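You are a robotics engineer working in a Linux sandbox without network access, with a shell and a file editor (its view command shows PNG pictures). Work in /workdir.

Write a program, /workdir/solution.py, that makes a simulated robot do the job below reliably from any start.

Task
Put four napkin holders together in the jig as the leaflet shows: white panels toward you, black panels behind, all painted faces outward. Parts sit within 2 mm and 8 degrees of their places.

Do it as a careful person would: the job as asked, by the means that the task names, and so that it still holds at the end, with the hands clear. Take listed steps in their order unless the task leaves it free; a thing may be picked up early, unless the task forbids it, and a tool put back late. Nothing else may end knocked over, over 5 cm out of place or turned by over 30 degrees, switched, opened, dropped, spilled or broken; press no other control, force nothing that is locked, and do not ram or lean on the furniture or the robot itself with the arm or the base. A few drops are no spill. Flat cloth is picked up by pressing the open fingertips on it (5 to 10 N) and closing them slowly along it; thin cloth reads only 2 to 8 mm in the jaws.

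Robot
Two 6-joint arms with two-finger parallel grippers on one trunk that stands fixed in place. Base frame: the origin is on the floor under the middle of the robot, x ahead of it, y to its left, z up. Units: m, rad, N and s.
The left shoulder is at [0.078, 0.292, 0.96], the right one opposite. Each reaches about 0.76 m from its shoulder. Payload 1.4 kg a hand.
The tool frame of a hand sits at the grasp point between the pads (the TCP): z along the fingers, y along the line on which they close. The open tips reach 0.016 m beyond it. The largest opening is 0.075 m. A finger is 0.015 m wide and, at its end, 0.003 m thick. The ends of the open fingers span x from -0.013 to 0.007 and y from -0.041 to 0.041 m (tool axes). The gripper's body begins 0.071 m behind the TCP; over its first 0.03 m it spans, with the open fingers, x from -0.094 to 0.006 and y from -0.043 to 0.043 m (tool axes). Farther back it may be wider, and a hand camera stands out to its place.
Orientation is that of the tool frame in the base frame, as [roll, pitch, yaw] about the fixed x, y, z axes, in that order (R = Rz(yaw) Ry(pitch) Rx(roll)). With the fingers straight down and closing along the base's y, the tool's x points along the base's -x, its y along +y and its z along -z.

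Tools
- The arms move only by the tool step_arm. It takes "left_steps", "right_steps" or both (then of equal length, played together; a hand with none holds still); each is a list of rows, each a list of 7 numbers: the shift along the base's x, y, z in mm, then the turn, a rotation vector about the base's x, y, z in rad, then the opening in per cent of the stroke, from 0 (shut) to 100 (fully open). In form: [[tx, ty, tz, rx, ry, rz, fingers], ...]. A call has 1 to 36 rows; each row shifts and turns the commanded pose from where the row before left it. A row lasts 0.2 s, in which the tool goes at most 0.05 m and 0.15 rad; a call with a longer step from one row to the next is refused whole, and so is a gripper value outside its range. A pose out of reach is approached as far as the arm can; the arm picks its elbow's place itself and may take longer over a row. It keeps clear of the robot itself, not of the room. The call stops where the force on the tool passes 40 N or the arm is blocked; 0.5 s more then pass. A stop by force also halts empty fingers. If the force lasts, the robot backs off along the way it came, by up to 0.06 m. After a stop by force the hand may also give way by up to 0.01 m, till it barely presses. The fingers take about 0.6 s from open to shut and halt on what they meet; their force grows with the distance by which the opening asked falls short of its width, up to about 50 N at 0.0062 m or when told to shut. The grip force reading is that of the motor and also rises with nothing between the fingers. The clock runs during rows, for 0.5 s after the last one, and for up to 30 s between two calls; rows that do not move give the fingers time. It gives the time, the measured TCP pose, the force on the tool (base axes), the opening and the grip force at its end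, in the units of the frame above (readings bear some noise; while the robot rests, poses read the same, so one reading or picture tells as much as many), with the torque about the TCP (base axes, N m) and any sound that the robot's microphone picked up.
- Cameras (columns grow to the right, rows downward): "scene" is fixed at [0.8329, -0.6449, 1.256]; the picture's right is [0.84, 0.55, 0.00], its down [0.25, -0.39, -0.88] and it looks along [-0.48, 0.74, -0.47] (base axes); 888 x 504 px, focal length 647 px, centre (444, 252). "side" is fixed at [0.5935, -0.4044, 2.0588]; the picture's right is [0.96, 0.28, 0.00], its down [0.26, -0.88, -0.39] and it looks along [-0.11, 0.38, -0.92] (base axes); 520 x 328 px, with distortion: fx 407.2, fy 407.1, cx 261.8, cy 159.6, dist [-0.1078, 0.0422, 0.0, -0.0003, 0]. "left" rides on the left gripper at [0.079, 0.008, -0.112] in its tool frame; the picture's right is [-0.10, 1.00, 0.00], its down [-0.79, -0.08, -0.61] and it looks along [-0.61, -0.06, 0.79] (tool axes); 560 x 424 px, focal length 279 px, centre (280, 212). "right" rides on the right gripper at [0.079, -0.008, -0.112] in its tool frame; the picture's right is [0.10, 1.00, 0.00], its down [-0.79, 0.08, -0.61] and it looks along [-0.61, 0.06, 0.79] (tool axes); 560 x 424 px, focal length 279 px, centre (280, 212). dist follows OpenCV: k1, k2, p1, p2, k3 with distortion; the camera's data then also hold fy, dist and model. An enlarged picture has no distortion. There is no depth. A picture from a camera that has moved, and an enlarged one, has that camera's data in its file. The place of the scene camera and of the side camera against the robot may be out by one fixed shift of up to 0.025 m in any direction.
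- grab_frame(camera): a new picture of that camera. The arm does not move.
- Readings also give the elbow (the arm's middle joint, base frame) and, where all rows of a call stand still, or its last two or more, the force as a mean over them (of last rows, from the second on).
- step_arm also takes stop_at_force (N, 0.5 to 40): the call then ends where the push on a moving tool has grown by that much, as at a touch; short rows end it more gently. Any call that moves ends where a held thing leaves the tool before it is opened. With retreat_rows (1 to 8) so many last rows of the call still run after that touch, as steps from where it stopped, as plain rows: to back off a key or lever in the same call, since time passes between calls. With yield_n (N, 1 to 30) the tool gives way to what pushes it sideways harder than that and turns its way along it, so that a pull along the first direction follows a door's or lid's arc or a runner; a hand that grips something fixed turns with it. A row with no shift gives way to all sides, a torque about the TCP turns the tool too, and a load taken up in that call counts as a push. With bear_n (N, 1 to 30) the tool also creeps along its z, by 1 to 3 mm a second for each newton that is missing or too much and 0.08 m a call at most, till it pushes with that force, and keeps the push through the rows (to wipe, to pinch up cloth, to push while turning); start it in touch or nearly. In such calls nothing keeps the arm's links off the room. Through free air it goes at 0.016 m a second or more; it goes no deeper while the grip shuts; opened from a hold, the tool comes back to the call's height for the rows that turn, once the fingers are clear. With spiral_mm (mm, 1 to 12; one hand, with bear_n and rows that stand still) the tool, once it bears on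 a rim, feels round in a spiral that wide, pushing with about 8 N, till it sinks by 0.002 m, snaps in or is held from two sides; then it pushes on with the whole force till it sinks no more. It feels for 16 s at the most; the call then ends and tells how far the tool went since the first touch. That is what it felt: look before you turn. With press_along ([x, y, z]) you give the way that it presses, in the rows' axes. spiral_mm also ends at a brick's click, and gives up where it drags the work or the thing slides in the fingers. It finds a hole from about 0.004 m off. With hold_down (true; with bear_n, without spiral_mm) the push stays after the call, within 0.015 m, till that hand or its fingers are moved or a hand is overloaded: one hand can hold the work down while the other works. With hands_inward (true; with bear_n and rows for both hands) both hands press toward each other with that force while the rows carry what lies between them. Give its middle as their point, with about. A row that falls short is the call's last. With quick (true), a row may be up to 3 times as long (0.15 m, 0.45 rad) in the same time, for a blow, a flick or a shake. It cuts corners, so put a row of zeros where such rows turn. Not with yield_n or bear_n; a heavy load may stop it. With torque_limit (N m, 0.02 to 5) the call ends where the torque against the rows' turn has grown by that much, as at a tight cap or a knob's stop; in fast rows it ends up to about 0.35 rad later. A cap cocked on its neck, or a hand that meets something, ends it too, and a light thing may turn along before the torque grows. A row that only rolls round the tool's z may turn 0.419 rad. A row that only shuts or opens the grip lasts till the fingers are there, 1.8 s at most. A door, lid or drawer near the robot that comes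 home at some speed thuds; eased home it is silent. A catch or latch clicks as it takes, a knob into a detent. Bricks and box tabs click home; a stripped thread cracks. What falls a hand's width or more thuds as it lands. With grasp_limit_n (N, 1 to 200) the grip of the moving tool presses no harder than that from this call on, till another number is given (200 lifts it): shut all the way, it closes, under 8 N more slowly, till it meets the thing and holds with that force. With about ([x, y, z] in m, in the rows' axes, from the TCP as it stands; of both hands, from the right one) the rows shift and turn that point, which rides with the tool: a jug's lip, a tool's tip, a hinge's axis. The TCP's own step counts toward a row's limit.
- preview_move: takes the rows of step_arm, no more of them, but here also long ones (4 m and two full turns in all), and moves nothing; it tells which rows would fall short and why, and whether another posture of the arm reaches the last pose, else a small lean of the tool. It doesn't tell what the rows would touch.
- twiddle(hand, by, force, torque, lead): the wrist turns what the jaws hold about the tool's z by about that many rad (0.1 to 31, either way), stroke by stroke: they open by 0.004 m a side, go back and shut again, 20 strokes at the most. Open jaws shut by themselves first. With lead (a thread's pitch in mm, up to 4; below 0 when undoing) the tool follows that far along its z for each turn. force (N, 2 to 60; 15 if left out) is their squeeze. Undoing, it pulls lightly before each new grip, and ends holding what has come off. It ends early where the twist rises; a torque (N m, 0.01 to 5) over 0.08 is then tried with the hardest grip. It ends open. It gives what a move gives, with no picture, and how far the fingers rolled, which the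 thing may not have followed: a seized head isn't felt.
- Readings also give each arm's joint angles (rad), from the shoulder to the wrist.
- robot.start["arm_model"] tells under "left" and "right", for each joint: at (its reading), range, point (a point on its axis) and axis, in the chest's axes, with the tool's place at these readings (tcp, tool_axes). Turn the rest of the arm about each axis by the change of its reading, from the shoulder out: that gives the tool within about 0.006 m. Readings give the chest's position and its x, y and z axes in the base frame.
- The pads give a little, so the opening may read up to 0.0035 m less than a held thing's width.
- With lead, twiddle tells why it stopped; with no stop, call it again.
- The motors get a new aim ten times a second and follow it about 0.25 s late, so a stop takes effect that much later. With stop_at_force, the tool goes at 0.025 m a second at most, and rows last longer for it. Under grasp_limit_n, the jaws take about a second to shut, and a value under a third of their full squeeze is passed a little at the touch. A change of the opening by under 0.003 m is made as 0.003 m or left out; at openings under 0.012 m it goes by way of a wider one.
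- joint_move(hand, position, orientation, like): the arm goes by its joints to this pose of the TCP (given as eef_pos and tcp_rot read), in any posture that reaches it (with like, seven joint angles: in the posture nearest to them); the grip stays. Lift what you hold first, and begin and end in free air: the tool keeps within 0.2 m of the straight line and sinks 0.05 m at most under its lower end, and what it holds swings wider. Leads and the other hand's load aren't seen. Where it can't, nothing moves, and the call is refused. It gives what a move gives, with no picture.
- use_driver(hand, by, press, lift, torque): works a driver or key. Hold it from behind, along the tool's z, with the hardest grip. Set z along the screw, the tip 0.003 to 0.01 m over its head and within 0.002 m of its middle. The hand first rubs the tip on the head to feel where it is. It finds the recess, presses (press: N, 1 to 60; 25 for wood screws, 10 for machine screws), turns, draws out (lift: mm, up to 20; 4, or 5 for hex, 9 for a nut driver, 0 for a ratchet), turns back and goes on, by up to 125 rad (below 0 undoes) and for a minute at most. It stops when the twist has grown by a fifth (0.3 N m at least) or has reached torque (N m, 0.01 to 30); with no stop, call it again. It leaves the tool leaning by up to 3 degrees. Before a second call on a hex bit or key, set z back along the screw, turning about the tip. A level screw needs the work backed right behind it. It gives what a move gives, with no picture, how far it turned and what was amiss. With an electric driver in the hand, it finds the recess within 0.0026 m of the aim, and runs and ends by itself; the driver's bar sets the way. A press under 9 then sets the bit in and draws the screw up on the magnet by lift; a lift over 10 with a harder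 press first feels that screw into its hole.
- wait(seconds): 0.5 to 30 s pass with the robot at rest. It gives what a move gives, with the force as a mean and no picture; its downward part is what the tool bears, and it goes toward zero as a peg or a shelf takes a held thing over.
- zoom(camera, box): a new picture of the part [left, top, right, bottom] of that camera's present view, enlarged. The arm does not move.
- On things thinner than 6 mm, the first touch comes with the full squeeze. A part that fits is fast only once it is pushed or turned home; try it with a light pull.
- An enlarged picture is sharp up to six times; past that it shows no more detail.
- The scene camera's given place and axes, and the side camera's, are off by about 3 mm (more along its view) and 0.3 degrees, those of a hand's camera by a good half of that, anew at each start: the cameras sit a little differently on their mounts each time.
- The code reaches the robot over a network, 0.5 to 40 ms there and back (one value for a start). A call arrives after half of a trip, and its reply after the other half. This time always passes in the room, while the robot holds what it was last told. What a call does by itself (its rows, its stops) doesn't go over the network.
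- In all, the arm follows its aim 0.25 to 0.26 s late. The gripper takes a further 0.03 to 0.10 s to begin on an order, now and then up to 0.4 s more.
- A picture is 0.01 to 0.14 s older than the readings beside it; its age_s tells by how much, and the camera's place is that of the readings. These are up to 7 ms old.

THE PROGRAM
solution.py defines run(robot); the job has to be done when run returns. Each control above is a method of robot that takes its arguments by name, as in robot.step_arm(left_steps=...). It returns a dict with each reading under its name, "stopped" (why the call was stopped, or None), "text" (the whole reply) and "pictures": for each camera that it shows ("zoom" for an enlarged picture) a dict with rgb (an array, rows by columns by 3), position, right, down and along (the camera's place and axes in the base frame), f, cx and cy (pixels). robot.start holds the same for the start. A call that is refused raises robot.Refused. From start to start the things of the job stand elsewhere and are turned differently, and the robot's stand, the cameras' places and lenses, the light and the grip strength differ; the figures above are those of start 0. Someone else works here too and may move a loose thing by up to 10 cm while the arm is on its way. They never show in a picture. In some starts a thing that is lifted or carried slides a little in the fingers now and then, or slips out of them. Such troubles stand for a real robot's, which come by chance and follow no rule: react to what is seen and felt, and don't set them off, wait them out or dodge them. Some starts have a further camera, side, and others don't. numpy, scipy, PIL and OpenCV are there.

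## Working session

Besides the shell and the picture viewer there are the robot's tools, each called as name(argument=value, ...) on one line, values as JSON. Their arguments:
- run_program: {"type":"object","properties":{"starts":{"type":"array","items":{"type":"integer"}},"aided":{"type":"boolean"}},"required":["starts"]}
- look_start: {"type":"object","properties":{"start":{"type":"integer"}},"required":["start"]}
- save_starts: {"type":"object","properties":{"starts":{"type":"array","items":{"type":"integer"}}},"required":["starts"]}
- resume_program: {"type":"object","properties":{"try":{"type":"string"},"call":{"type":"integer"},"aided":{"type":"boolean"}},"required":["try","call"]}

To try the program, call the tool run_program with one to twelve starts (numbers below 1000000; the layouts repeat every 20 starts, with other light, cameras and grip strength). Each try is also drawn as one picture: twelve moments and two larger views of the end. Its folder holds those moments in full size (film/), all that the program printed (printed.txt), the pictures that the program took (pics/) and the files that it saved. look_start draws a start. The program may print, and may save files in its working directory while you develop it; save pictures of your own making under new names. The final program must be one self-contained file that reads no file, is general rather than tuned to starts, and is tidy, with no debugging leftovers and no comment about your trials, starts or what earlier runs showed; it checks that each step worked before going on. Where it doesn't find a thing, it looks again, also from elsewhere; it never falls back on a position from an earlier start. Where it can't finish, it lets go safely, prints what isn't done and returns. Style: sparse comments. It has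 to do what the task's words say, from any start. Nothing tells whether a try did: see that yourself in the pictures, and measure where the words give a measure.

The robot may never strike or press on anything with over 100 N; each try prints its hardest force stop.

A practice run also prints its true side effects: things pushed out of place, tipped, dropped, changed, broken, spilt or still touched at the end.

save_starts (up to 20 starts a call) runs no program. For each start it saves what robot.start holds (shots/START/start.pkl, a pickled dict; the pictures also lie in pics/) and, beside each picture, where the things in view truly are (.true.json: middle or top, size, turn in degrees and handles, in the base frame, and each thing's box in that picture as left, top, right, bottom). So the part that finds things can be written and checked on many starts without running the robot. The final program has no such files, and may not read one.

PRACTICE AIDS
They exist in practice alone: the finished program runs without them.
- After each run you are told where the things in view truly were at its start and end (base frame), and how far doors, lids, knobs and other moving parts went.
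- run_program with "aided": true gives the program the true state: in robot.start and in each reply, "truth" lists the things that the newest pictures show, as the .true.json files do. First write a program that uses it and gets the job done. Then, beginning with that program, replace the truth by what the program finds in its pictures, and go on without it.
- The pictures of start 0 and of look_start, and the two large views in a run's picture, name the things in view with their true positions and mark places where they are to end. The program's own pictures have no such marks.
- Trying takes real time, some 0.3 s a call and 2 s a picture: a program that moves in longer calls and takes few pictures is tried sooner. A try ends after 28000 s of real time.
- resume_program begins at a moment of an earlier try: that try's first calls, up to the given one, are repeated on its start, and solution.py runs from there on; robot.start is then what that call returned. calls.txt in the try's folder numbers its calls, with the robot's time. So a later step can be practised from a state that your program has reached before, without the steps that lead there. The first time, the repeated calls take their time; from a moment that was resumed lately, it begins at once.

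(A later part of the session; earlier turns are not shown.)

```bash
cd /workdir; cat parts/d_arm.py
```

```text
# ---------------------------------------------------------------- the arms

SHOULDER, UPPER, FORE, LINK, FLANGE = 0.02, 0.264, 0.25224, 0.074, shift(0.044, 0, 0.1662)
# The elbow stays bent: stretched out, the arm reads its joints' friction as large forces.
LOWEST = np.array([-2.0, -1.45, 0.43, -1.22, -1.45, -1.99])
HIGHEST = np.array([2.0, 1.98, 2.72, 1.72, 1.45, 1.99])
LEVERS = np.array([0.5, 0.5, 0.4, 0.25, 0.2, 0.12])
STROKE = 0.075
TRANSIT = 12 * MM
PALM_SKIN = np.vstack([skin(solid, 30 * MM) for solid in PALM])
LINK_SKINS = [skin(solid, 60 * MM) for solid in LINKS]
FINGER_SKIN = np.vstack([skin(solid, step * MM) for solid, step in zip(finger_solids(0), (9, 16, 30))])


def forward(q):
    """Frames of upper arm, forearm, wrist and tool, from the arm's root."""
    swing, lift, elbow, pitch, yaw, roll = np.moveaxis(q, -1, 0)
    upper = rot("z", swing) @ shift(SHOULDER) @ rot("y", lift)
    fore = upper @ shift(z=UPPER) @ rot("y", elbow)
    wrist = fore @ shift(z=FORE) @ rot("y", pitch) @ shift(z=LINK)
    return upper, fore, wrist, wrist @ rot("x", yaw) @ rot("z", roll) @ FLANGE


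def inverse(T):
    """Joint angles for tool poses; out of reach the elbow comes out negative."""
    x, y, z = np.moveaxis((T @ inv(FLANGE))[..., :3, 3], -1, 0)
    swing = np.arctan2(y, x)
    M = rot("z", -swing) @ T
    tip = np.arctan2(M[..., 0, 2], M[..., 2, 2]) % (2 * math.pi)
    out, up = np.hypot(x, y) - SHOULDER - LINK * np.sin(tip), z - LINK * np.cos(tip)
    cosine = (out ** 2 + up ** 2 - UPPER ** 2 - FORE ** 2) / (2 * UPPER * FORE)
    elbow = np.arccos(np.clip(cosine, -1, 1)) + np.minimum(1 - cosine, 0)
    lift = np.arctan2(out, up) - np.arctan2(FORE * np.sin(elbow), UPPER + FORE * np.cos(elbow))
    yaw, roll = -np.arcsin(np.clip(M[..., 1, 2], -1, 1)), np.arctan2(M[..., 1, 0], M[..., 1, 1])
    return np.stack([swing, lift, elbow, tip - lift - elbow, yaw, roll], -1)


def leeway(q):
    """How far joint angles are from their nearest limit."""
    return np.minimum(q - LOWEST, HIGHEST - q).min(-1)


def hand_skin(opening):
    """Points on a hand, and the room that each needs: least at the fingertips."""
    finger = FINGER_SKIN + [0, opening / 2, 0]
    points = np.vstack([finger, finger * [1, -1, 1], PALM_SKIN])
    return points, np.clip(0.09 * (15 * MM - points[:, 2]), 0, 8 * MM)


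def damped(step):
    """A correction with its small parts cut down, since each move scatters by about as much."""
    return step * (1 - 0.45 * np.exp(-(step / np.repeat([2.5 * MM, 0.6 * DEG], 3)) ** 2))


class Rig:
    """Kalman filter for where the station stands and how each arm differs from its readings.

    Each arm has joint offsets, sag under its own weight, play that changes as it moves, and a tool offset.
    """
    PLAY = np.array([0.2, 0.15, 0.2, 0.25, 0.3, 0.3]) * DEG
    BACKLASH = np.array([0.15, 0.03, 0.03, 0.05, 0.3, 0.15]) * DEG

    def __init__(self, station, rough):
        arm = np.r_[[2.2 * DEG] * 6, [0.8 * DEG] * 3, self.PLAY, [1 * MM] * 3, [0.2 * DEG] * 3]
        self.station, self.state = station, np.zeros(48)
        place, turn = (25 * MM, 3 * DEG) if rough else (13 * MM, 0.5 * DEG)
        self.cov = np.diag(np.r_[place, place, 2 * MM, 0.05 * DEG, 0.05 * DEG, turn, arm, arm] ** 2)

    def floor(self, state=None):
        """The robot's base frame, seen from the station."""
        return inv(nudged(self.station, (self.state if state is None else state)[:6]))

    @staticmethod
    def slant(q, own):
        lift, fore, tip = (np.sin(q[..., 1:k].sum(-1)) for k in (2, 3, 4))
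        loads = np.stack([0.6 * lift + 0.4 * fore, fore, tip], -1)
        return own[:6] + own[9:15] + (loads * own[6:9]) @ np.eye(6)[1:4]

    def frames(self, arm, q, state=None):
        own = (self.state if state is None else state)[arm.block]
        root = self.floor(state) @ arm.root
        *links, tool = (root @ T for T in forward(q + self.slant(q, own)))
        return *links, tool @ pose(own[15:18], own[18:])

    def joints(self, arm, tool):
        own = self.state[arm.block]
        q = inverse(inv(self.floor() @ arm.root) @ tool @ inv(pose(own[15:18], own[18:])))
        reading = q - self.slant(q - self.slant(q, own), own)
        reading[..., 2] = np.where(q[..., 2] > 0.1, reading[..., 2], np.minimum(q[..., 2], reading[..., 2]))
        return reading

    def moved(self, arm, change):
        play = np.arange(9, 15) + arm.block.start
        keep = np.ones(len(self.state))
        keep[play] = np.exp(-abs(change) / 0.4 - norm(change) / 2)
        self.state *= keep
        self.cov *= np.outer(keep, keep)
        self.cov[play, play] += (1 - keep[play] ** 2) * self.PLAY ** 2 + np.minimum(abs(change), self.BACKLASH) ** 2

    def sensitivity(self, arm):
        """How the hand camera's pose depends on the state."""
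        def camera(state):
            return self.frames(arm, arm.q, state)[-1] @ arm.mount

        H, plain = np.zeros((6, len(self.state))), camera(0 * self.state)
        for k in np.r_[:6, arm.block]:
            H[:, k] = gap(plain, camera(1e-5 * np.eye(len(self.state))[k])) / 1e-5
        return H

    def loosened(self, arm, angle):
        play, cov = np.arange(9, 15) + arm.block.start, self.cov.copy()
        cov[play, play] += angle ** 2
        return cov

    def absorb(self, arm, cov, H, camera, information):
        gain = cov @ H.T @ inv(np.eye(6) + information @ H @ cov @ H.T) @ information
        before = self.state
        for _ in range(4):
            self.state = before + gain @ (gap(arm.tool @ arm.mount, camera) + H @ (self.state - before))
        cov = cov - gain @ H @ cov
        self.cov = (cov + cov.T) / 2


class Arm:
    def __init__(self, cell, side):
        self.cell, self.robot, self.side = cell, cell.robot, side
        sign = 1 if side == "left" else -1
        self.block = slice(6, 27) if side == "left" else slice(27, 48)
        self.root = cell.chest @ shift(0.06, 0.3 * sign)
        self.rest = np.array([0.35 * sign, -0.2, 1.5, 1.6, 0, 0])
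        self.read(self.robot.start)
        self.lens = View(self.robot.start["pictures"][side])
        self.mount = inv(self.reading) @ self.lens.stated
        self.asked, self.calibrated = STROKE, False
        self.load = self.grasp = self.width = None
        self.barred = []

    def read(self, reply):
        turn = Rotation.from_euler("xyz", reply[self.side + "_tcp_rot"]).as_rotvec()
        self.reading = pose(reply[self.side + "_eef_pos"], turn)
        self.q = inverse(inv(self.root) @ self.reading)
        self.opening = reply[self.side + "_opening"]

    @property
    def tool(self):
        return self.cell.rig.frames(self, self.q)[-1]

    @property
    def cargo(self):
        return None if self.load is None else carry(inv(self.grasp), self.load.skin)

    def joints(self, tool):
        return self.cell.rig.joints(self, tool)

    def bodies(self, q=None):
        *links, tool = self.cell.rig.frames(self, self.q if q is None else q)
        return [Body(finger_solids(round(self.opening, 3)) + PALM, tool)] + [Body([s], T) for s, T in zip(LINKS, links)]

    def room(self, q, bodies, opening=None, cargo=None):
        """Clearance of the arm at each of these joint angles. Cargo is points that ride with the tool."""
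        *links, tool = self.cell.rig.frames(self, q)
        points, margins = hand_skin(self.opening if opening is None else opening)
        if cargo is not None:
            points, margins = np.vstack([points, cargo]), np.r_[margins, np.zeros(len(cargo))]
        limbs = np.hstack([carry(T, points) for T, points in zip(links[1:], LINK_SKINS[1:])])
        room = clearance(np.hstack([carry(tool, points), limbs]), np.r_[margins, [8 * MM] * limbs.shape[1]], bodies)
        for solid, T in zip(LINKS[:2], links):
            local = carry(inv(T) @ tool, points[points[:, 2] > -0.146][::2])
            room = np.minimum(room, 2 * TRANSIT + 4 * (local @ solid.normals.T - solid.offsets).max(2).min(1))
        for posture in self.barred:
            room = np.minimum(room, abs(q - posture) @ LEVERS - 0.04)
        return room

    # -- moving

    def step(self, rows, **options):
        rows = [[*map(float, row[:3] / MM), *map(float, row[3:]), 100 * (self.asked / STROKE)] for row in np.array(rows)]
        for k in range(0, len(rows), 36):
            reply = self.robot.step_arm(**{self.side + "_steps": rows[k:k + 36]}, **options)
            self.cell.note(reply)
            if reply["stopped"]:
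                return reply["stopped"]
        return None

    def grip(self, opening):
        before, self.asked = self.asked, min(opening, STROKE)
        if self.asked != before:
            self.step(np.zeros((3, 6)))

    def follow(self, tools, pace, **options):
        """Shift and turn the commanded pose as from each of these tool poses to the next."""
        readings, rows = self.root @ forward(self.joints(np.array(tools)))[-1], []
        for change in map(gap, readings, readings[1:]):
            count = 1 + int(max(norm(change[:3]) / pace, norm(change[3:]) / min(12 * pace, 0.08)))
            rows += [change / count] * count
        return self.step(rows, **options)

    def move(self, goal, pace=15 * MM, **options):
        return self.follow([self.tool, goal], pace, **options)

    def balk(self, q):
        """The arm does not get on towards these joint angles: back off, and shun that way for now."""
        ahead = (q - self.q) / (abs(q - self.q) @ LEVERS)
        self.barred.append(self.q + 0.04 * ahead)
        self.sweep(self.q - 0.02 * ahead)
        raise Setback(f"the {self.side} arm is held back")

    def steer(self, goal, look, near, tries=4, **options):
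        """Move and look in turns till the tool is near its goal."""
        for _ in range(tries):
            start = self.tool
            aim = nudged(start, damped(gap(start, goal())))
            stopped = self.move(aim, **options)
            if not stopped and amiss(self.tool, aim) > max(12 * MM, 0.6 * amiss(start, aim)):
                self.balk(self.joints(aim))
            if look:
                look()
            if stopped or amiss(self.tool, goal()) < near:
                break

    def sweep(self, q):
        """Go straight in joint space, easing in and out."""
        change = q - self.q
        count = 2 + int(max(abs(change) @ LEVERS / 0.04, abs(change).sum() / 0.1))
        shares = np.linspace(0, 1, count + 1)
        shares -= 0.4 * np.sin(2 * math.pi * shares) / (2 * math.pi)
        readings = self.root @ forward(self.q + shares[:, None] * change)[-1]
        return self.step(list(map(gap, readings, readings[1:])))

    def route(self, goal):
        """Joint angles to pass on a free way to the goal, or None."""
        cargo, bodies = self.cargo, self.cell.obstacles(self)
        ends = self.room(np.array([self.q, goal]), bodies, cargo=cargo)

        def free(a, b):
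            line = np.linspace(a, b, 2 + int(abs(b - a) @ LEVERS / 0.015))
            need = np.full(len(line), TRANSIT)
            for q, room in zip((self.q, goal), ends):
                need = np.minimum(need, room - 1 * MM + 0.1 * abs(line - q) @ LEVERS)
            return np.all(self.room(line, bodies, cargo=cargo) >= need)

        if free(self.q, goal):
            return [goal]
        for scatter in (0.12, 0.3, 0.6):
            mix = np.clip(random.uniform(-0.3, 1.3, (200, 1)), 0, 1)
            vias = self.q + mix * (goal - self.q) + scatter * (random.normal(size=(200, 6)) - [0, 1, 0, 0, 0, 0])
            vias = vias[leeway(vias) > 0]
            nodes = np.vstack([self.q, goal, vias[self.room(vias, bodies, cargo=cargo) > 1.5 * TRANSIT][:50]])
            lengths = norm((nodes[:, None] - nodes) * LEVERS, axis=2) + 0.05
            lengths[0, 1] = lengths[1, 0] = np.inf
            sound = set()
            for _ in range(120):
                before = dijkstra(lengths, indices=1, return_predecessors=True)[1]
                if before[0] < 0:
                    break
                way = [0]
                while way[-1] != 1:
                    way.append(before[way[-1]])
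                for a, b in zip(way, way[1:]):
                    if (a, b) not in sound and not free(nodes[a], nodes[b]):
                        lengths[a, b] = lengths[b, a] = np.inf
                        break
                    sound.add((a, b))
                else:
                    return nodes[way[1:]]
        return None

    def travel(self, goal, way=None):
        way = self.route(goal) if way is None else way
        if way is None:
            raise Setback(f"no free way for the {self.side} arm")
        for q in way:
            stopped = self.sweep(q)
            if stopped:
                raise Setback(f"the {self.side} arm was stopped on its way: {stopped}")
            if amiss(self.tool, self.cell.rig.frames(self, q)[-1]) > 0.045:
                self.balk(q)
        if abs(goal - self.q) @ LEVERS > 8 * MM:
            self.sweep(goal)

    def park(self):
        if abs(self.rest - self.q) @ LEVERS > 0.04:
            way = self.route(self.rest)
            if way is None:
                self.other.travel(self.other.rest)
            self.travel(self.rest, way)

    # -- looking

    def place_view(self, view):
        tool = self.tool
        view.T = tool @ self.mount
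        view.covers = [Body(finger_solids(round(self.opening, 3)) + PALM[:1], tool, rides=True),
                       self.cell.trunk(), *self.other.bodies()]
        return view

    def shoot(self, box=None):
        return self.place_view(self.cell.shoot(self.side, box))

    def frame(self, points, least=100):
        self.lens.T = self.tool @ self.mount
        return self.lens.box(points, least)

    def calibrate(self):
        """Find the fingertips in the hand's own picture, and from them how the camera is mounted."""
        view = self.shoot([170, 120, 390, 280])
        view.covers = []
        tips = Body(fingertip_solids(self.opening), self.tool)
        result = fit_body([view], tips, self.cell.scene(), spread(2.2, 0.05))
        if result.share > 0.7 and result.count > 40:
            self.mount, self.calibrated = inv(tips.T) @ view.T, True
            self.cell.rig.cov = self.cell.rig.loosened(self, 0.5 * DEG)

    def locate(self, box=None):
        """Take a picture and correct the arm's place by the station's edges in it."""
        cell, rig, view = self.cell, self.cell.rig, self.shoot(box)
        H = rig.sensitivity(self)
        for doubt in (0.03 * DEG, 0.7 * DEG, 1.5 * DEG):
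            cov = rig.loosened(self, doubt)
            self.place_view(view).covers += [Body(arm.load.solids, arm.load.T, arm is self) for arm in cell.arms if arm.load]
            result = fit_camera(view, [cell.station], cell.scene(), H @ cov @ H.T + spread(0.3, 0.06))
            unsure = np.trace((H @ cov @ H.T)[:3, :3]) > (12 * MM) ** 2
            view.placed = result.share > 0.55 and result.count > (170 if unsure else 40)
            if view.placed:
                rig.absorb(self, cov, H, view.T, result.information)
                cell.sync()
            if view.placed or result.total < 80:
                break
        return self.place_view(view)

    def viewpoints(self, target, span=(0.18, 0.3), facing=(0, 0, 1), bodies=()):
        """Joint angles from which the camera has a clear sight of the target points, best first."""
        count, middle = 6000, np.mean(target, axis=0)
        away = facing + random.normal(size=(count, 3)) * random.uniform(0.1, 0.8, (count, 1))
        away /= norm(away, axis=1)[:, None]
        distance = span[0] + (span[1] - span[0]) * random.exponential(0.6, count)
        eye = middle + away * distance[:, None]
        camera = shift(*eye.T) @ rot("z", np.arctan2(away[:, 1], away[:, 0])) @ rot("y", np.arccos(away[:, 2]) - math.pi)
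        camera = camera @ rot("z", random.uniform(-math.pi, math.pi, count)) @ rot("x", -0.38)
        q = self.joints(camera @ inv(self.mount))
        cost = (2 * (1 - away @ facing) + 6 * np.maximum(distance - span[1], 0) + distance
                + 0.4 * abs(q - self.q) @ LEVERS + 0.1 * abs(q[:, 4]))
        order = [k for k in np.argsort(cost) if leeway(q[k]) > 0.05]
        obstacles = self.cell.obstacles(self) + list(bodies)
        for batch in np.array_split(order, len(order) // 100 + 1) if order else []:
            for k, room in zip(batch, self.room(q[batch], obstacles, cargo=self.cargo)):
                sight = np.linspace(eye[k], target, 40)[:-2].reshape(1, -1, 3)
                if room > 1.6 * TRANSIT and away[k] @ facing > 0.3 and clearance(sight, 0, obstacles, 1 * MM)[0] > 0:
                    yield q[k]

    def face(self, target, **wishes):
        """Go where the target points are in sight, and look."""
        draws = itertools.chain.from_iterable(self.viewpoints(target, **wishes) for _ in range(6))
        for q in itertools.islice(draws, 5):
            way = self.route(q)
            if way is not None:
                self.travel(q, way)
                return self.locate()
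        raise Setback(f"the {self.side} hand has no view of it")
```

```bash
cd /workdir; cat parts/c_vision.py; cat dev/debug.py dev/main_d.py
```

```text
# ---------------------------------------------------------------- fitting shapes to pictures

HUES = np.float32(2.2 * np.eye(3) - 0.5)


class View:
    """A picture, its lens and the camera's pose."""

    def __init__(self, picture):
        self.rgb = np.ascontiguousarray(picture["rgb"][..., :3], np.float32)
        self.size = np.array(self.rgb.shape[1::-1])
        self.f = picture["f"]
        self.centre = np.array([picture["cx"], picture["cy"]]) - 0.5
        axes = np.array([picture[k] for k in ("right", "down", "along")]).T
        self.stated = pose(picture["position"], Rotation.from_matrix(axes).as_rotvec())
        self.T = self.stated
        self.covers = []

    def project(self, points):
        local = (np.asarray(points) - self.T[:3, 3]) @ self.T[:3, :3]
        depth = local[..., 2]
        return self.centre + self.f * local[..., :2] / np.maximum(depth, 1e-3)[..., None], depth

    def rays(self, pixels):
        flat = (pixels - self.centre) / self.f
        return flat @ self.T[:3, :2].T + self.T[:3, 2]

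    def box(self, points, least=100):
        """The part of the picture, in its own proportions, that holds these points."""
        pixels = np.clip(self.project(points)[0], 0, self.size)
        extent = self.size * np.clip((np.ptp(pixels, axis=0) / self.size).max() * 1.15, least / self.size[0], 1)
        corner = np.clip((pixels.min(0) + pixels.max(0) - extent) / 2, 0, self.size - extent)
        return np.r_[corner, corner + extent]

    def holds(self, pixels, margin=0):
        return np.all((pixels >= margin) & (pixels <= self.size - 1 - margin), axis=-1)

    def sample(self, pixels, blur=0.0):
        image = cv2.GaussianBlur(self.rgb, (0, 0), blur) if blur else self.rgb
        return cv2.remap(image, pixels.astype(np.float32), None, cv2.INTER_LINEAR, borderMode=cv2.BORDER_REPLICATE)

    def cast(self, pixels, bodies):
        """Depth, colour and index of the body that each pixel meets first."""
        flat = pixels.reshape(-1, 2)
        rays = self.rays(flat)
        depth = np.where(rays[:, 2] < 0, self.T[2, 3] / np.maximum(-rays[:, 2], 1e-9), 1e9)
        colour = np.tile(np.float32(GREEN), (len(flat), 1))
        owner = np.full(len(flat), -1)
        for index, body in enumerate(bodies):
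            eye = carry(inv(body.T), self.T[:3, 3])
            for solid in body.solids:
                corners, ahead = self.project(carry(body.T, solid.corners))
                if ahead.max() <= 0:
                    continue
                near = np.arange(len(flat))
                if ahead.min() > 1e-3:
                    low, high = corners.min(0), corners.max(0)
                    if np.any(high < -50) or np.any(low > self.size + 50):
                        continue
                    x, y = flat.T
                    near = np.flatnonzero((x >= low[0]) & (x <= high[0]) & (y >= low[1]) & (y <= high[1]))
                normals = body.T[:3, :3] @ solid.normals.T
                slope = rays[near] @ normals
                reach = (solid.offsets - solid.normals @ eye) / np.where(slope == 0, 1e-12, slope)
                entry = np.where(slope < 0, reach, -np.inf)
                first = entry.max(1)
                hit = (first > 0) & (first < depth[near]) & (first <= np.where(slope >= 0, reach, np.inf).min(1))
                depth[near[hit]] = first[hit]
                light = SHADE + (1 - SHADE) * np.maximum(normals[2, :, None], 0)
                colour[near[hit]] = (light * solid.colours)[entry[hit].argmax(1)]
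                owner[near[hit]] = index
        shape = pixels.shape[:-1]
        return depth.reshape(shape), colour.reshape(*shape, 3), owner.reshape(shape)

    def shows(self, points, bodies, slack=1 * MM):
        pixels, depth = self.project(points)
        free = self.cast(pixels, bodies + self.covers)[0] > depth - slack
        return free & self.holds(pixels) & (depth > 0.02)


def outline(view, body, spacing):
    """Points on the edges of a body that face the camera, and the edges' directions."""
    points, tangents = [np.zeros((0, 3))], [np.zeros((0, 3))]
    eye = carry(inv(body.T), view.T[:3, 3])
    for solid in body.solids:
        if not len(solid.edges):
            continue
        facing = solid.normals @ eye > solid.offsets
        edges = solid.edges[facing[solid.edges[:, 2]] | facing[solid.edges[:, 3]]]
        corners = carry(body.T, solid.corners)
        pixels, depth = view.project(corners)
        for a, b in edges[:, :2]:
            length = min(norm(pixels[a] - pixels[b]), 3000)
            if max(depth[a], depth[b]) > 0.02 and length > 7:
                count = max(1, round(length / spacing))
                share = (np.arange(count) + 0.5) / count
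                points.append(corners[a] + share[:, None] * (corners[b] - corners[a]))
                tangents.append(np.tile(corners[b] - corners[a], (count, 1)))
    return np.vstack(points), np.vstack(tangents)


class Edges:
    """Visible edge points of some bodies, with how well the picture matches at each sideways slip."""

    def __init__(self, view, targets, scene, reach, spacing=9):
        self.view = view
        step = max(0.5, reach / 20)
        found = [outline(view, body, spacing) for body in targets]
        points, tangents = (np.vstack(part) for part in zip(*found))
        seen = view.shows(points, scene, 0.4 * MM) & view.holds(view.project(points)[0], 5)
        points, tangents = points[seen], tangents[seen]
        pixels = view.project(points)[0]
        along = view.project(points + 1e-4 * tangents / norm(tangents, axis=1)[:, None])[0] - pixels
        along /= norm(along, axis=1)[:, None] + 1e-12
        across = along[:, ::-1] * [1, -1]

        window = np.hanning(18)[1:-1]
        line = pixels[:, None] + across[:, None] * (np.arange(-8, 9) * step)[:, None]
        _, colour, owner = view.cast(line, scene + view.covers)
        expected = np.diff(gaussian_filter1d(colour @ HUES, 1.6, axis=1, mode="nearest"), axis=1)
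        power = np.einsum("nkc,k->n", expected ** 2, window)
        keep = (power > 150) & np.all(owner < len(scene), axis=1)
        self.points, self.pixels, self.across = points[keep], pixels[keep], across[keep]

        count = int(np.ceil(reach / step))
        self.step, self.slips = step, np.arange(-count, count + 1) * step
        self.match = self.strength = np.zeros((0, len(self.slips)))
        if not keep.any():
            return
        line = self.pixels[:, None] + self.across[:, None] * (np.arange(-8 - count, 9 + count) * step)[:, None]
        sideways = along[keep][:, None] * 2
        profile = view.sample(np.vstack([line - sideways, line, line + sideways]), 1.2 * step)
        profile = np.diff(profile.reshape(3, *line.shape[:2], 3).mean(0) @ HUES, axis=1)
        frames = np.lib.stride_tricks.sliding_window_view(profile, 16, axis=1)
        unit = expected[keep] * window[:, None] / np.sqrt(power[keep])[:, None, None]
        self.strength = np.einsum("nsck,nkc->ns", frames, unit)
        energy = np.einsum("nsck,k->ns", frames ** 2, window)
        self.match = self.strength / np.sqrt(energy + 12 + 0.02 * power[keep, None])

    def jacobian(self, pivot):
        """Sideways slip of each point, in pixels, for a nudge about the pivot."""
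        view = self.view
        depth = view.project(self.points)[1]
        axial = np.einsum("nk,nk->n", self.across, self.pixels - view.centre)
        pull = (view.f * self.across @ view.T[:3, :2].T - axial[:, None] * view.T[:3, 2]) / depth[:, None]
        return np.hstack([pull, np.cross(self.points - pivot, pull)])

    def peaks(self):
        """The best slip of each point and its weight."""
        middle = self.strength[:, 1:-1]
        summit = (middle >= self.strength[:, :-2]) & (middle > self.strength[:, 2:])
        merit = np.where(summit, self.match[:, 1:-1] - 0.2 * (self.slips[1:-1] / self.slips[-1]) ** 2, -1)
        best = merit.argmax(1) + 1
        rows = np.arange(len(best))
        low, top, high = (self.strength[rows, best + k] for k in (-1, 0, 1))
        fine = np.clip(0.5 * (high - low) / np.maximum(2 * top - low - high, 1e-9), -0.5, 0.5)
        weight = np.clip((self.match[rows, best] - 0.4) / 0.4, 0, 1) * summit[rows, best - 1]
        return self.slips[best] + fine * self.step, weight


def vote(sets, pivot, prior):
    """The nudge within the prior that most edge points agree on."""
    root = np.linalg.cholesky(prior + 1e-14 * np.eye(6))
    J = np.vstack([e.jacobian(pivot) / e.step for e in sets]) @ root
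    table = np.vstack([np.clip(e.match, 0, None) ** 2 for e in sets])
    table = np.pad(table, ((0, 0), (1, 1)))
    pick = np.linspace(0, len(J) - 1, min(len(J), 300)).astype(int)
    J, table = np.float32(J[pick]), table[pick]
    _, gains, axes = np.linalg.svd(J / math.sqrt(len(J)), full_matrices=False)
    middles = np.arange(len(J)) * table.shape[1] + table.shape[1] // 2

    def best(tries, width, count):
        wide = np.float32(gaussian_filter1d(maximum_filter1d(table, width, axis=1), width / 3, axis=1))
        slips = np.clip(np.rint(np.float32(tries) @ J.T), -(table.shape[1] // 2), table.shape[1] // 2)
        score = wide.ravel()[slips.astype(np.int32) + middles].mean(1) - 0.002 * (tries ** 2).sum(1)
        return tries[np.argsort(-score)[:count]]

    count = int(np.clip(40 * np.prod(np.maximum(gains, 1)), 1000, 20000))
    tries = best(random.normal(size=(count, 6)) * np.minimum(1.3, gains) @ axes, 5, 60)
    for width in (5, 5, 3, 3, 3, 3, 1, 1, 1):
        jitter = random.normal(size=(15 * len(tries), 6)) * np.minimum(0.7, 0.25 * (width + 0.5) / gains) @ axes
        tries = best(np.vstack([tries, np.repeat(tries, 15, axis=0) + jitter]), width, 20 + 8 * width)
    return root @ tries[0]


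class Fit:
    """Outcome of a fit: how many of the visible edge points agree, and what they pin down."""

    def __init__(self, count=0, total=0, information=None):
        self.count, self.total, self.share, self.information = count, total, count / max(total, 1), information


def fit(views, targets, scene, mover, put, prior, spacing):
    """Align the targets' edges with the pictures by giving the mover, a body or a view, new poses through put."""
    start, sense = mover.T, -1 if mover in views else 1
    sets = [Edges(view, targets, scene, 2, 2 * spacing) for view in views]
    J = np.vstack([e.jacobian(start[:3, 3]) for e in sets])
    if len(J) < 6:
        return Fit()
    doubt = np.percentile(np.sqrt(np.einsum("ni,ij,nj->n", J, prior, J)), 80)
    for scale in (1, 0.3):
        if doubt * scale > (1.5 if scale == 1 else 2.5):
            sets = [Edges(view, targets, scene, np.clip(3 * doubt * scale, 8, 70), 1.3 * spacing) for view in views]
            if sum(len(e.points) for e in sets) < 6:
                return Fit()
            put(nudged(mover.T, sense * vote(sets, mover.T[:3, 3], prior * scale ** 2)))
    stiffness = inv(prior)
    for reach in (8, 5, 3) if doubt > 6 else (5, 3):
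        sets = [Edges(view, targets, scene, reach, spacing) for view in views]
        J = sense * np.vstack([e.jacobian(mover.T[:3, 3]) for e in sets])
        if len(J) < 6:
            return Fit()
        slip, merit = (np.concatenate(part) for part in zip(*(e.peaks() for e in sets)))
        step = np.zeros(6)
        for width in np.geomspace(reach / 2, 0.5, 8):
            weight = merit / (1 + ((slip - J @ step) / width) ** 2) ** 2
            weight /= 0.5 ** 2 + weight.sum() * 0.06 ** 2
            information = J.T @ (J * weight[:, None])
            step = np.linalg.solve(information + stiffness, J.T @ (weight * slip) - stiffness @ gap(start, mover.T))
        put(nudged(mover.T, step))
    good = (abs(slip - J @ step) < np.maximum(1.0, 0.2 * MM * norm(J[:, :3], axis=1))) & (merit > 0.3)
    return Fit(good.sum(), len(good), information)


def fit_body(views, body, scene, prior):
    scene = scene if body in scene else scene + [body]
    return fit(views, [body], scene, body, lambda T: setattr(body, "T", T), prior, 6)


def fit_camera(view, targets, scene, prior):
    """Correct the camera's pose. What rides with the camera goes along."""
    def put(T):
        for cover in view.covers:
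            if cover.rides:
                cover.T = T @ inv(view.T) @ cover.T
        view.T = T

    return fit([view], targets, scene, view, put, prior, 9)

# ---- dev only
import pickle, time, sys, traceback
np.set_printoptions(precision=2, suppress=True, linewidth=170)
U = np.repeat([1000, 1 / DEG], 3)
LOG = open("log.txt", "w"); CLOCK = [0, 0]; NPIC = [0]; DUMP = dict(fits=False)
SETBACKS = []
def log(*a):
    if a[0] == "SETBACK": SETBACKS.append("c%d %s" % (CLOCK[1], str(a[1])[:60]))
    print("%6.1f c%d" % tuple(CLOCK), *a, file=LOG, flush=True)
def six(T): return gap(np.eye(4), T) * U
def draw(view, targets, scene):
    im = np.clip(view.rgb[..., ::-1], 0, 255).astype(np.uint8).copy()
    e = Edges(view, targets, scene, 3, 7)
    if len(e.points):
        for p, a, b in zip(e.pixels, *e.peaks()):
            cv2.circle(im, tuple(np.rint(p * 16).astype(int)), 16, (255, 255, 0) if b > .3 and abs(a) < 1 else (0, 0, 255), -1, cv2.LINE_AA, 4)
    if view.covers:
        g = np.stack(np.meshgrid(np.arange(0, view.size[0], 4.), np.arange(0, view.size[1], 4.)), -1)
        for c in cv2.findContours((view.cast(g, view.covers)[2] >= 0).astype(np.uint8), cv2.RETR_LIST, cv2.CHAIN_APPROX_SIMPLE)[0]:
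            cv2.polylines(im, [(c * 4).astype(np.int32)], True, (255, 0, 255), 1)
    return im
def dump(view, targets, scene, tag=""):
    NPIC[0] += 1; cv2.imwrite("o%03d.jpg" % NPIC[0], draw(view, targets, scene)); return "o%03d" % NPIC[0]
_fit_camera, _fit_body, _note, _shoot = fit_camera, fit_body, Cell.note, Cell.shoot
def fit_camera(view, targets, scene, prior):
    views = [view]; T = view.T; r = _fit_camera(view, targets, scene, prior)
    log("  cam", views[0].name, "%.2f %d" % (r.share, r.count), gap(T, views[0].T) * U, dump(views[0], targets, scene) if DUMP["fits"] or r.share < .5 else ""); return r
def fit_body(views, body, scene, prior):
    T = body.T; r = _fit_body(views, body, scene, prior); sc = scene if body in scene else scene + [body]
    if hasattr(body, "kind"):
        with open("f%04d.pkl" % (NPIC[0] + 1), "wb") as f: _P(f).dump((views, [v.covers for v in views], body, T, scene, prior, r.share, r.count))
    log("  fit", getattr(body, "kind", "-"), [v.name for v in views], "%.2f %d" % (r.share, r.count), "moved", gap(T, body.T) * U, "at", six(body.T), *([dump(v, [body], sc) for v in views] if DUMP["fits"] else [])); return r
def note(self, reply):
    CLOCK[0] = reply["time_s"]; CLOCK[1] += 1; self.reply = reply; _note(self, reply)
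    if reply["stopped"]: log("  STOP", reply["stopped"][:150])
def shoot(self, camera, box=None):
    CLOCK[1] += 1; v = _shoot(self, camera, box); v.name = camera[0] + str(CLOCK[1]) + ("z" if box is not None else ""); return v
Cell.note, Cell.shoot, View.name = note, shoot, "start"
_step = Arm.step
def step(self, rows, **o):
    T = self.tool if self.cell.rig else np.eye(4); rows = np.array(rows); r = _step(self, rows, **o); R = self.cell.rig.floor()[:3, :3] if self.cell.rig else np.eye(3); p = self.cell.reply
    log(" ", self.side[0], len(rows), "cmd", (np.kron(np.eye(2), R) @ rows.sum(0) * U).round(1), "got", (gap(T, self.tool if self.cell.rig else T) * U).round(1), "F", (R @ p[self.side + "_ft_force"]).round(), "open %.1f" % (self.opening * 1e3), o or ""); return r
Arm.step = step
def _step2(self, rows, **o):
    r = step(self, rows, **o)
    if "bear_n" in o: log("  TEXT", self.cell.reply["text"].split("time_s")[0][:330].replace("\n", " "), "...", self.cell.reply["text"][-200:].replace("\n", " "))
    return r
Arm.step = _step2
class _P(pickle.Pickler):
    def persistent_id(self, o):
        if (isinstance(o, type) or o is _noview) and globals().get(o.__name__) is o and o.__module__ == View.__module__: return o.__name__
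        return "robot" if o is ROBOT[0] else None
    def reducer_override(self, o):
        if isinstance(o, View): return (_noview, ({k: v for k, v in o.__dict__.items() if k not in ("rgb", "covers")},))
        return NotImplemented
def _noview(d):
    v = View.__new__(View); v.__dict__.update(d); v.covers = []; v.rgb = np.zeros((v.size[1], v.size[0], 3), np.float32); return v
class _U(pickle.Unpickler):
    def persistent_load(self, k): return ROBOT[0] if k == "robot" else globals()[k]
ROBOT = [None]
def checkpoint(job):
    reply = job.cell.__dict__.pop("reply", None)
    with open("k%04d.pkl" % CLOCK[1], "wb") as f: _P(f).dump((job, list(CLOCK)))
    job.cell.reply = reply; log("CHECKPOINT")
def restore(text):
    import base64, io, zlib
    job, CLOCK[:] = _U(io.BytesIO(zlib.decompress(base64.b64decode(text)))).load(); return job
def _wrap(cls, name):
    f = getattr(cls, name)
    def g(self, *a, **k):
        checkpoint(self); log(name.upper(), *[getattr(x, "side", getattr(x, "kind", "")) for x in a]); return f(self, *a, **k)
    setattr(cls, name, g)
for _n in ("pick", "insert", "hand_over", "lay_down", "drag", "inspect"):
    if hasattr(Job, _n): _wrap(Job, _n)
DROP=dict(p=.07,rng=None,last=-1,n=0)
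_step3=Arm.step
def step3(self,rows,**o):
    rows=np.array(rows); rng=DROP["rng"]; part=self.load
    if part is not None and self.other.load is None and len(rows)>4 and not o and CLOCK[1]>DROP["last"] and part.T[2,3]>.03 and rng.uniform()<DROP["p"]:
        k=rng.integers(1,len(rows)-2); _step3(self,rows[:k]); DROP["last"]=CLOCK[1]+45
        log("SETBACK","DROP %s at %s"%(part.kind,six(part.T).round()[:3]))
        self.asked=min(self.width+.014,STROKE); _step3(self,rows[k:k+2]); self.asked=0
        return _step3(self,np.zeros((3,6)))
    return _step3(self,rows,**o)
Arm.step=step3
_search=Cell.search
def search(self,h):
    checkpoint(JOB[0]); log("SEARCH"); before=list(self.parts)
    try: _search(self,h)
    except Setback:
        DROP["n"]+=1
        if DROP["n"]>1: raise RuntimeError("not found")
        raise
    DROP["n"]=0
    for p in self.parts:
        if p not in before:
            log("FOUND",p.kind,six(p.T),"up %.2f"%p.top[2,2])
            v=self.shoot("scene"); v.T=self.rig.floor()@v.stated
            cv2.imwrite("found%04d.jpg"%CLOCK[1],self.shoot("scene",v.box(carry(p.T,p.corners),220)).rgb[::2,::2,::-1])
Cell.search=search
JOB=[None]
def run(robot):
    DUMP["fits"]=True; ROBOT[0]=robot; DROP["rng"]=np.random.default_rng(int(abs(robot.start["left_eef_pos"][0])*1e4)+SEED)
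    t=time.process_time()
    JOB[0]=job=restore(STATE) if STATE else Job(robot); cell=job.cell
    try:
        if not STATE: cell.survey()
        job.work()
        print("DONE")
    except Setback as e: print("GAVE UP",e)
    except Exception: traceback.print_exc()
    if cell.rig: job.leave()
    print("cpu %.0f"%(time.process_time()-t), "setbacks:", SETBACKS)
SEED=0
```

```bash
cd /workdir; cat dev/lg.sh; dev/lg.sh runs/034_start113 "CHOOSE|PICK|HOLD|INSERT|HAND_OVER|LAY_DOWN|DRAG|FINAL|INSPECT|SETBACK|STOP|SEARCH|FOUND|LAND" 600 1000 170 | head -90; cat runs/034_start113/printed.txt | tail -20
```

```text
#!/bin/bash
# dev/lg.sh run pattern [from_call to_call] [width]
sed -e 's/  */ /g' -e 's/\[ /[/g' -e 's/ \]/]/g' -e 's/np.float64//g' $1/log.txt | awk -v a=${3:-0} -v b=${4:-99999} '{c=substr($2,2)+0; if(c>=a&&c<=b)print}' | grep -E "$2" | cut -c1-${5:-160}
1250.8 c612 LAND [1.47 0.36 5.2 0.15 -0.44 -0.32]
1255.1 c615 LAND [0.34 -0.19 0.45 -0.34 -0.6 -0.18]
1261.0 c620 FINAL err [-0.19 -0.13 0.19 -0.16 -0.18 -0.02]
1261.0 c620 CHOOSE black [230. -72. 11.5 0. 0. 0.] [(105.4)] ('left', array([0., 0., 57., 0., 135., 0.]), array([40.58]))
1261.0 c620 PICK left black 
1295.1 c640 HOLD left [1.51 0. 57.71 0. 134.92 -0.] [inf]
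1295.1 c640 HAND_OVER left 
1337.7 c658 HOLD right [37.8 0. 11.14 127.19 -0. -127.37] [inf]
1337.7 c658 HAND_OVER right 
1376.2 c674 HOLD left [0.39 0. 56.93 -179.63 0. 11.59] [0.35]
1376.2 c674 INSERT left black
1415.1 c694 LAND [0.16 -1.83 5.25 -0.31 -0.22 -0.41]
1419.5 c697 LAND [-0.28 0.21 -0.01 -0.18 -0.09 -0.35]
1425.6 c702 FINAL err [-0.28 0.37 -0.25 -0.12 -0.11 -0.12]
1425.6 c702 CHOOSE white [-230. -24. 11.5 0. 0. 0.] [(-1.7), (7.7)] ('left', array([0. , 0. , 57. , -0. , -172.5, -0.]), array([0.73]))
1425.6 c702 PICK left white 
1455.7 c717 HOLD left [-0.05 0. 56.71 0. -172.5 0.] [0.37 inf]
1455.7 c717 INSERT left white
1484.7 c736 LAND [-0.41 0.83 4.92 0.24 -0.19 0.3]
1488.9 c739 LAND [-0.6 0.13 -0.13 -0.04 0.3 -0.11]
1494.7 c744 FINAL err [-0.29 0.62 0.09 3. 0.01 0.41]
1506.2 c754 FINAL err [-0.79 0.28 0.2 4.45 -0.18 0.28]
1519.0 c766 FINAL err [-0.69 -0.49 0.31 -0.67 -0.04 0.18]
1519.0 c766 CHOOSE white [-230. 72. 11.5 0. 0. 0.] [(7.7)] ('left', array([0., 0., 57., 0., 165., 0.]), array([0.51]))
1519.0 c766 PICK left white 
1551.8 c779 HOLD left [-0.47 0. 56.17 -0. 164.91 0.] [0.22]
1551.8 c779 INSERT left white
1579.6 c796 LAND [0.26 -0.04 0.18 -0.03 -0.42 -0.1]
1587.8 c801 FINAL err [-0.12 0.14 0.02 1.2 0. 0.04]
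1587.8 c801 INSPECT
1620.0 c811 INSPECT white front right True [-0.06 -0.09 0.73 0.85 0.06 0.04]
1620.0 c811 INSPECT white front left True [-0.67 -0.4 0.34 -1.19 -0.02 0.32]
1620.0 c811 INSPECT black front right True [0.01 0.09 0.7 0.07 0.02 -0.18]
1620.0 c811 INSPECT black front left False [-0.26 0.02 0.21 -0.17 -0.18 0.12]
1620.0 c811 INSPECT white back right True [0.72 -0.45 0.38 -0.15 -0.12 0.18]
1620.0 c811 INSPECT white back left True [0.02 0.25 0.88 -8.86 0.15 0.46]
1620.0 c811 INSPECT black back right True [0.27 -0.32 0.21 -0.07 -0.1 0.12]
1620.0 c811 INSPECT black back left True [-0.29 0.07 -0.1 -0.11 -0.07 0.32]
1620.0 c811 CHOOSE white [-63.96 26.66 18.32 -8.84 0.12 0.18] [(-176.5)] ('left', array([0., 0., 57., 0., 165., 0.]), array([0.86]))
1620.0 c811 PICK left white 
1638.0 c824 HOLD left [0.72 0. 59.81 -0. 164.71 0.] [0.19]
1638.0 c824 INSERT left white
1672.4 c847 LAND [-0.13 1.28 9. -0.41 0.89 2.64]
1679.6 c850 LAND [0.38 0.89 9.2 0.51 0.44 -1.03]
1686.3 c853 LAND [0.3 0.16 9.37 0.51 0.46 -1.73]
1693.1 c856 LAND [0.45 0.37 9.44 0.38 0.23 -1.]
1699.9 c859 LAND [1.05 -1.58 9.86 -0.13 0.05 -0.19]
1707.0 c862 LAND [1.05 -1.07 9.91 -0.15 -0.09 -0.17]
1731.3 c877 LAND [-4.53 -0.9 9.09 -0.55 -0.18 -0.06]
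1736.4 c880 LAND [-4.19 -1.47 9.76 -0.54 0.21 -0.22]
1741.6 c883 LAND [-3.18 -1.38 9.88 -0. 0.76 -0.2]
1746.5 c886 LAND [1.95 0.16 9.52 -0.05 0.05 -0.17]
1753.8 c889 LAND [1.84 0.72 9.3 0.01 -0.15 -0.14]
1761.1 c892 LAND [1.84 0.68 9.27 0.04 -0.07 0.09]
1798.8 c916 LAND [-0.67 -2.63 2.51 -0.77 1.56 0.24]
1803.4 c917 STOP stopped in row 2 (left hand): the force on the tool passed its limit at 41 N (the readings are from after the stop); the commanded pose is now the mea
1810.3 c920 STOP stopped in row 12 (left hand): the force on the tool passed its limit at 43 N (the readings are from after the stop); the commanded pose is now the me
1817.3 c923 STOP stopped in row 12 (left hand): the force on the tool passed its limit at 42 N (the readings are from after the stop); the commanded pose is now the me
1841.7 c940 LAND [-1.66 -1.56 9.31 -0.59 -0.01 0.23]
1846.5 c943 LAND [-1.95 -1.74 9.56 -0.6 0.31 0.19]
1851.5 c946 LAND [-1.74 -1.25 9.49 -0.43 0.14 0.1]
1856.3 c949 LAND [0.23 -1.3 9.48 -0.18 0.38 0.27]
1861.1 c952 LAND [0.37 -1.33 9.61 -0.37 0.41 0.17]
1866.0 c955 LAND [0.46 -0.99 9.44 -0.07 0.1 0.02]
1868.8 c958 SETBACK the white part does not go in
1873.6 c959 SETBACK DROP white at [-60. 33. 56.]
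1875.9 c961 SETBACK a white part is no longer where it was
1875.9 c961 SEARCH
    raise Setback(f"a {self.missing()[0]} part is not to be found")
<run_path>.Setback: a white part is not to be found

During handling of the above exception, another exception occurred:

Traceback (most recent call last):
  File "solution.py", line 2123, in run
    job.work()
    ~~~~~~~~^^
  File "solution.py", line 1983, in work
    if self.advance():
       ~~~~~~~~~~~~^^
  File "solution.py", line 1971, in advance
    self.cell.search(RACKS + [(place.kind, place.T) for place in places])
    ~~~~~~~~~~~~~~~~^^^^^^^^^^^^^^^^^^^^^^^^^^^^^^^^^^^^^^^^^^^^^^^^^^^^^
  File "solution.py", line 2107, in search
    if DROP["n"]>1: raise RuntimeError("not found")
                    ^^^^^^^^^^^^^^^^^^^^^^^^^^^^^^^
RuntimeError: not found
cpu 642 setbacks: ['c73 a base part is not to be found', 'c113 DROP base at [-93.  74.  64.]', 'c115 a base part is no longer where it was', 'c958 the white part does not go in', 'c959 DROP white at [-60.  33.  56.]', 'c961 a white part is no longer where it was', 'c1012 a white part is not to be found']
```

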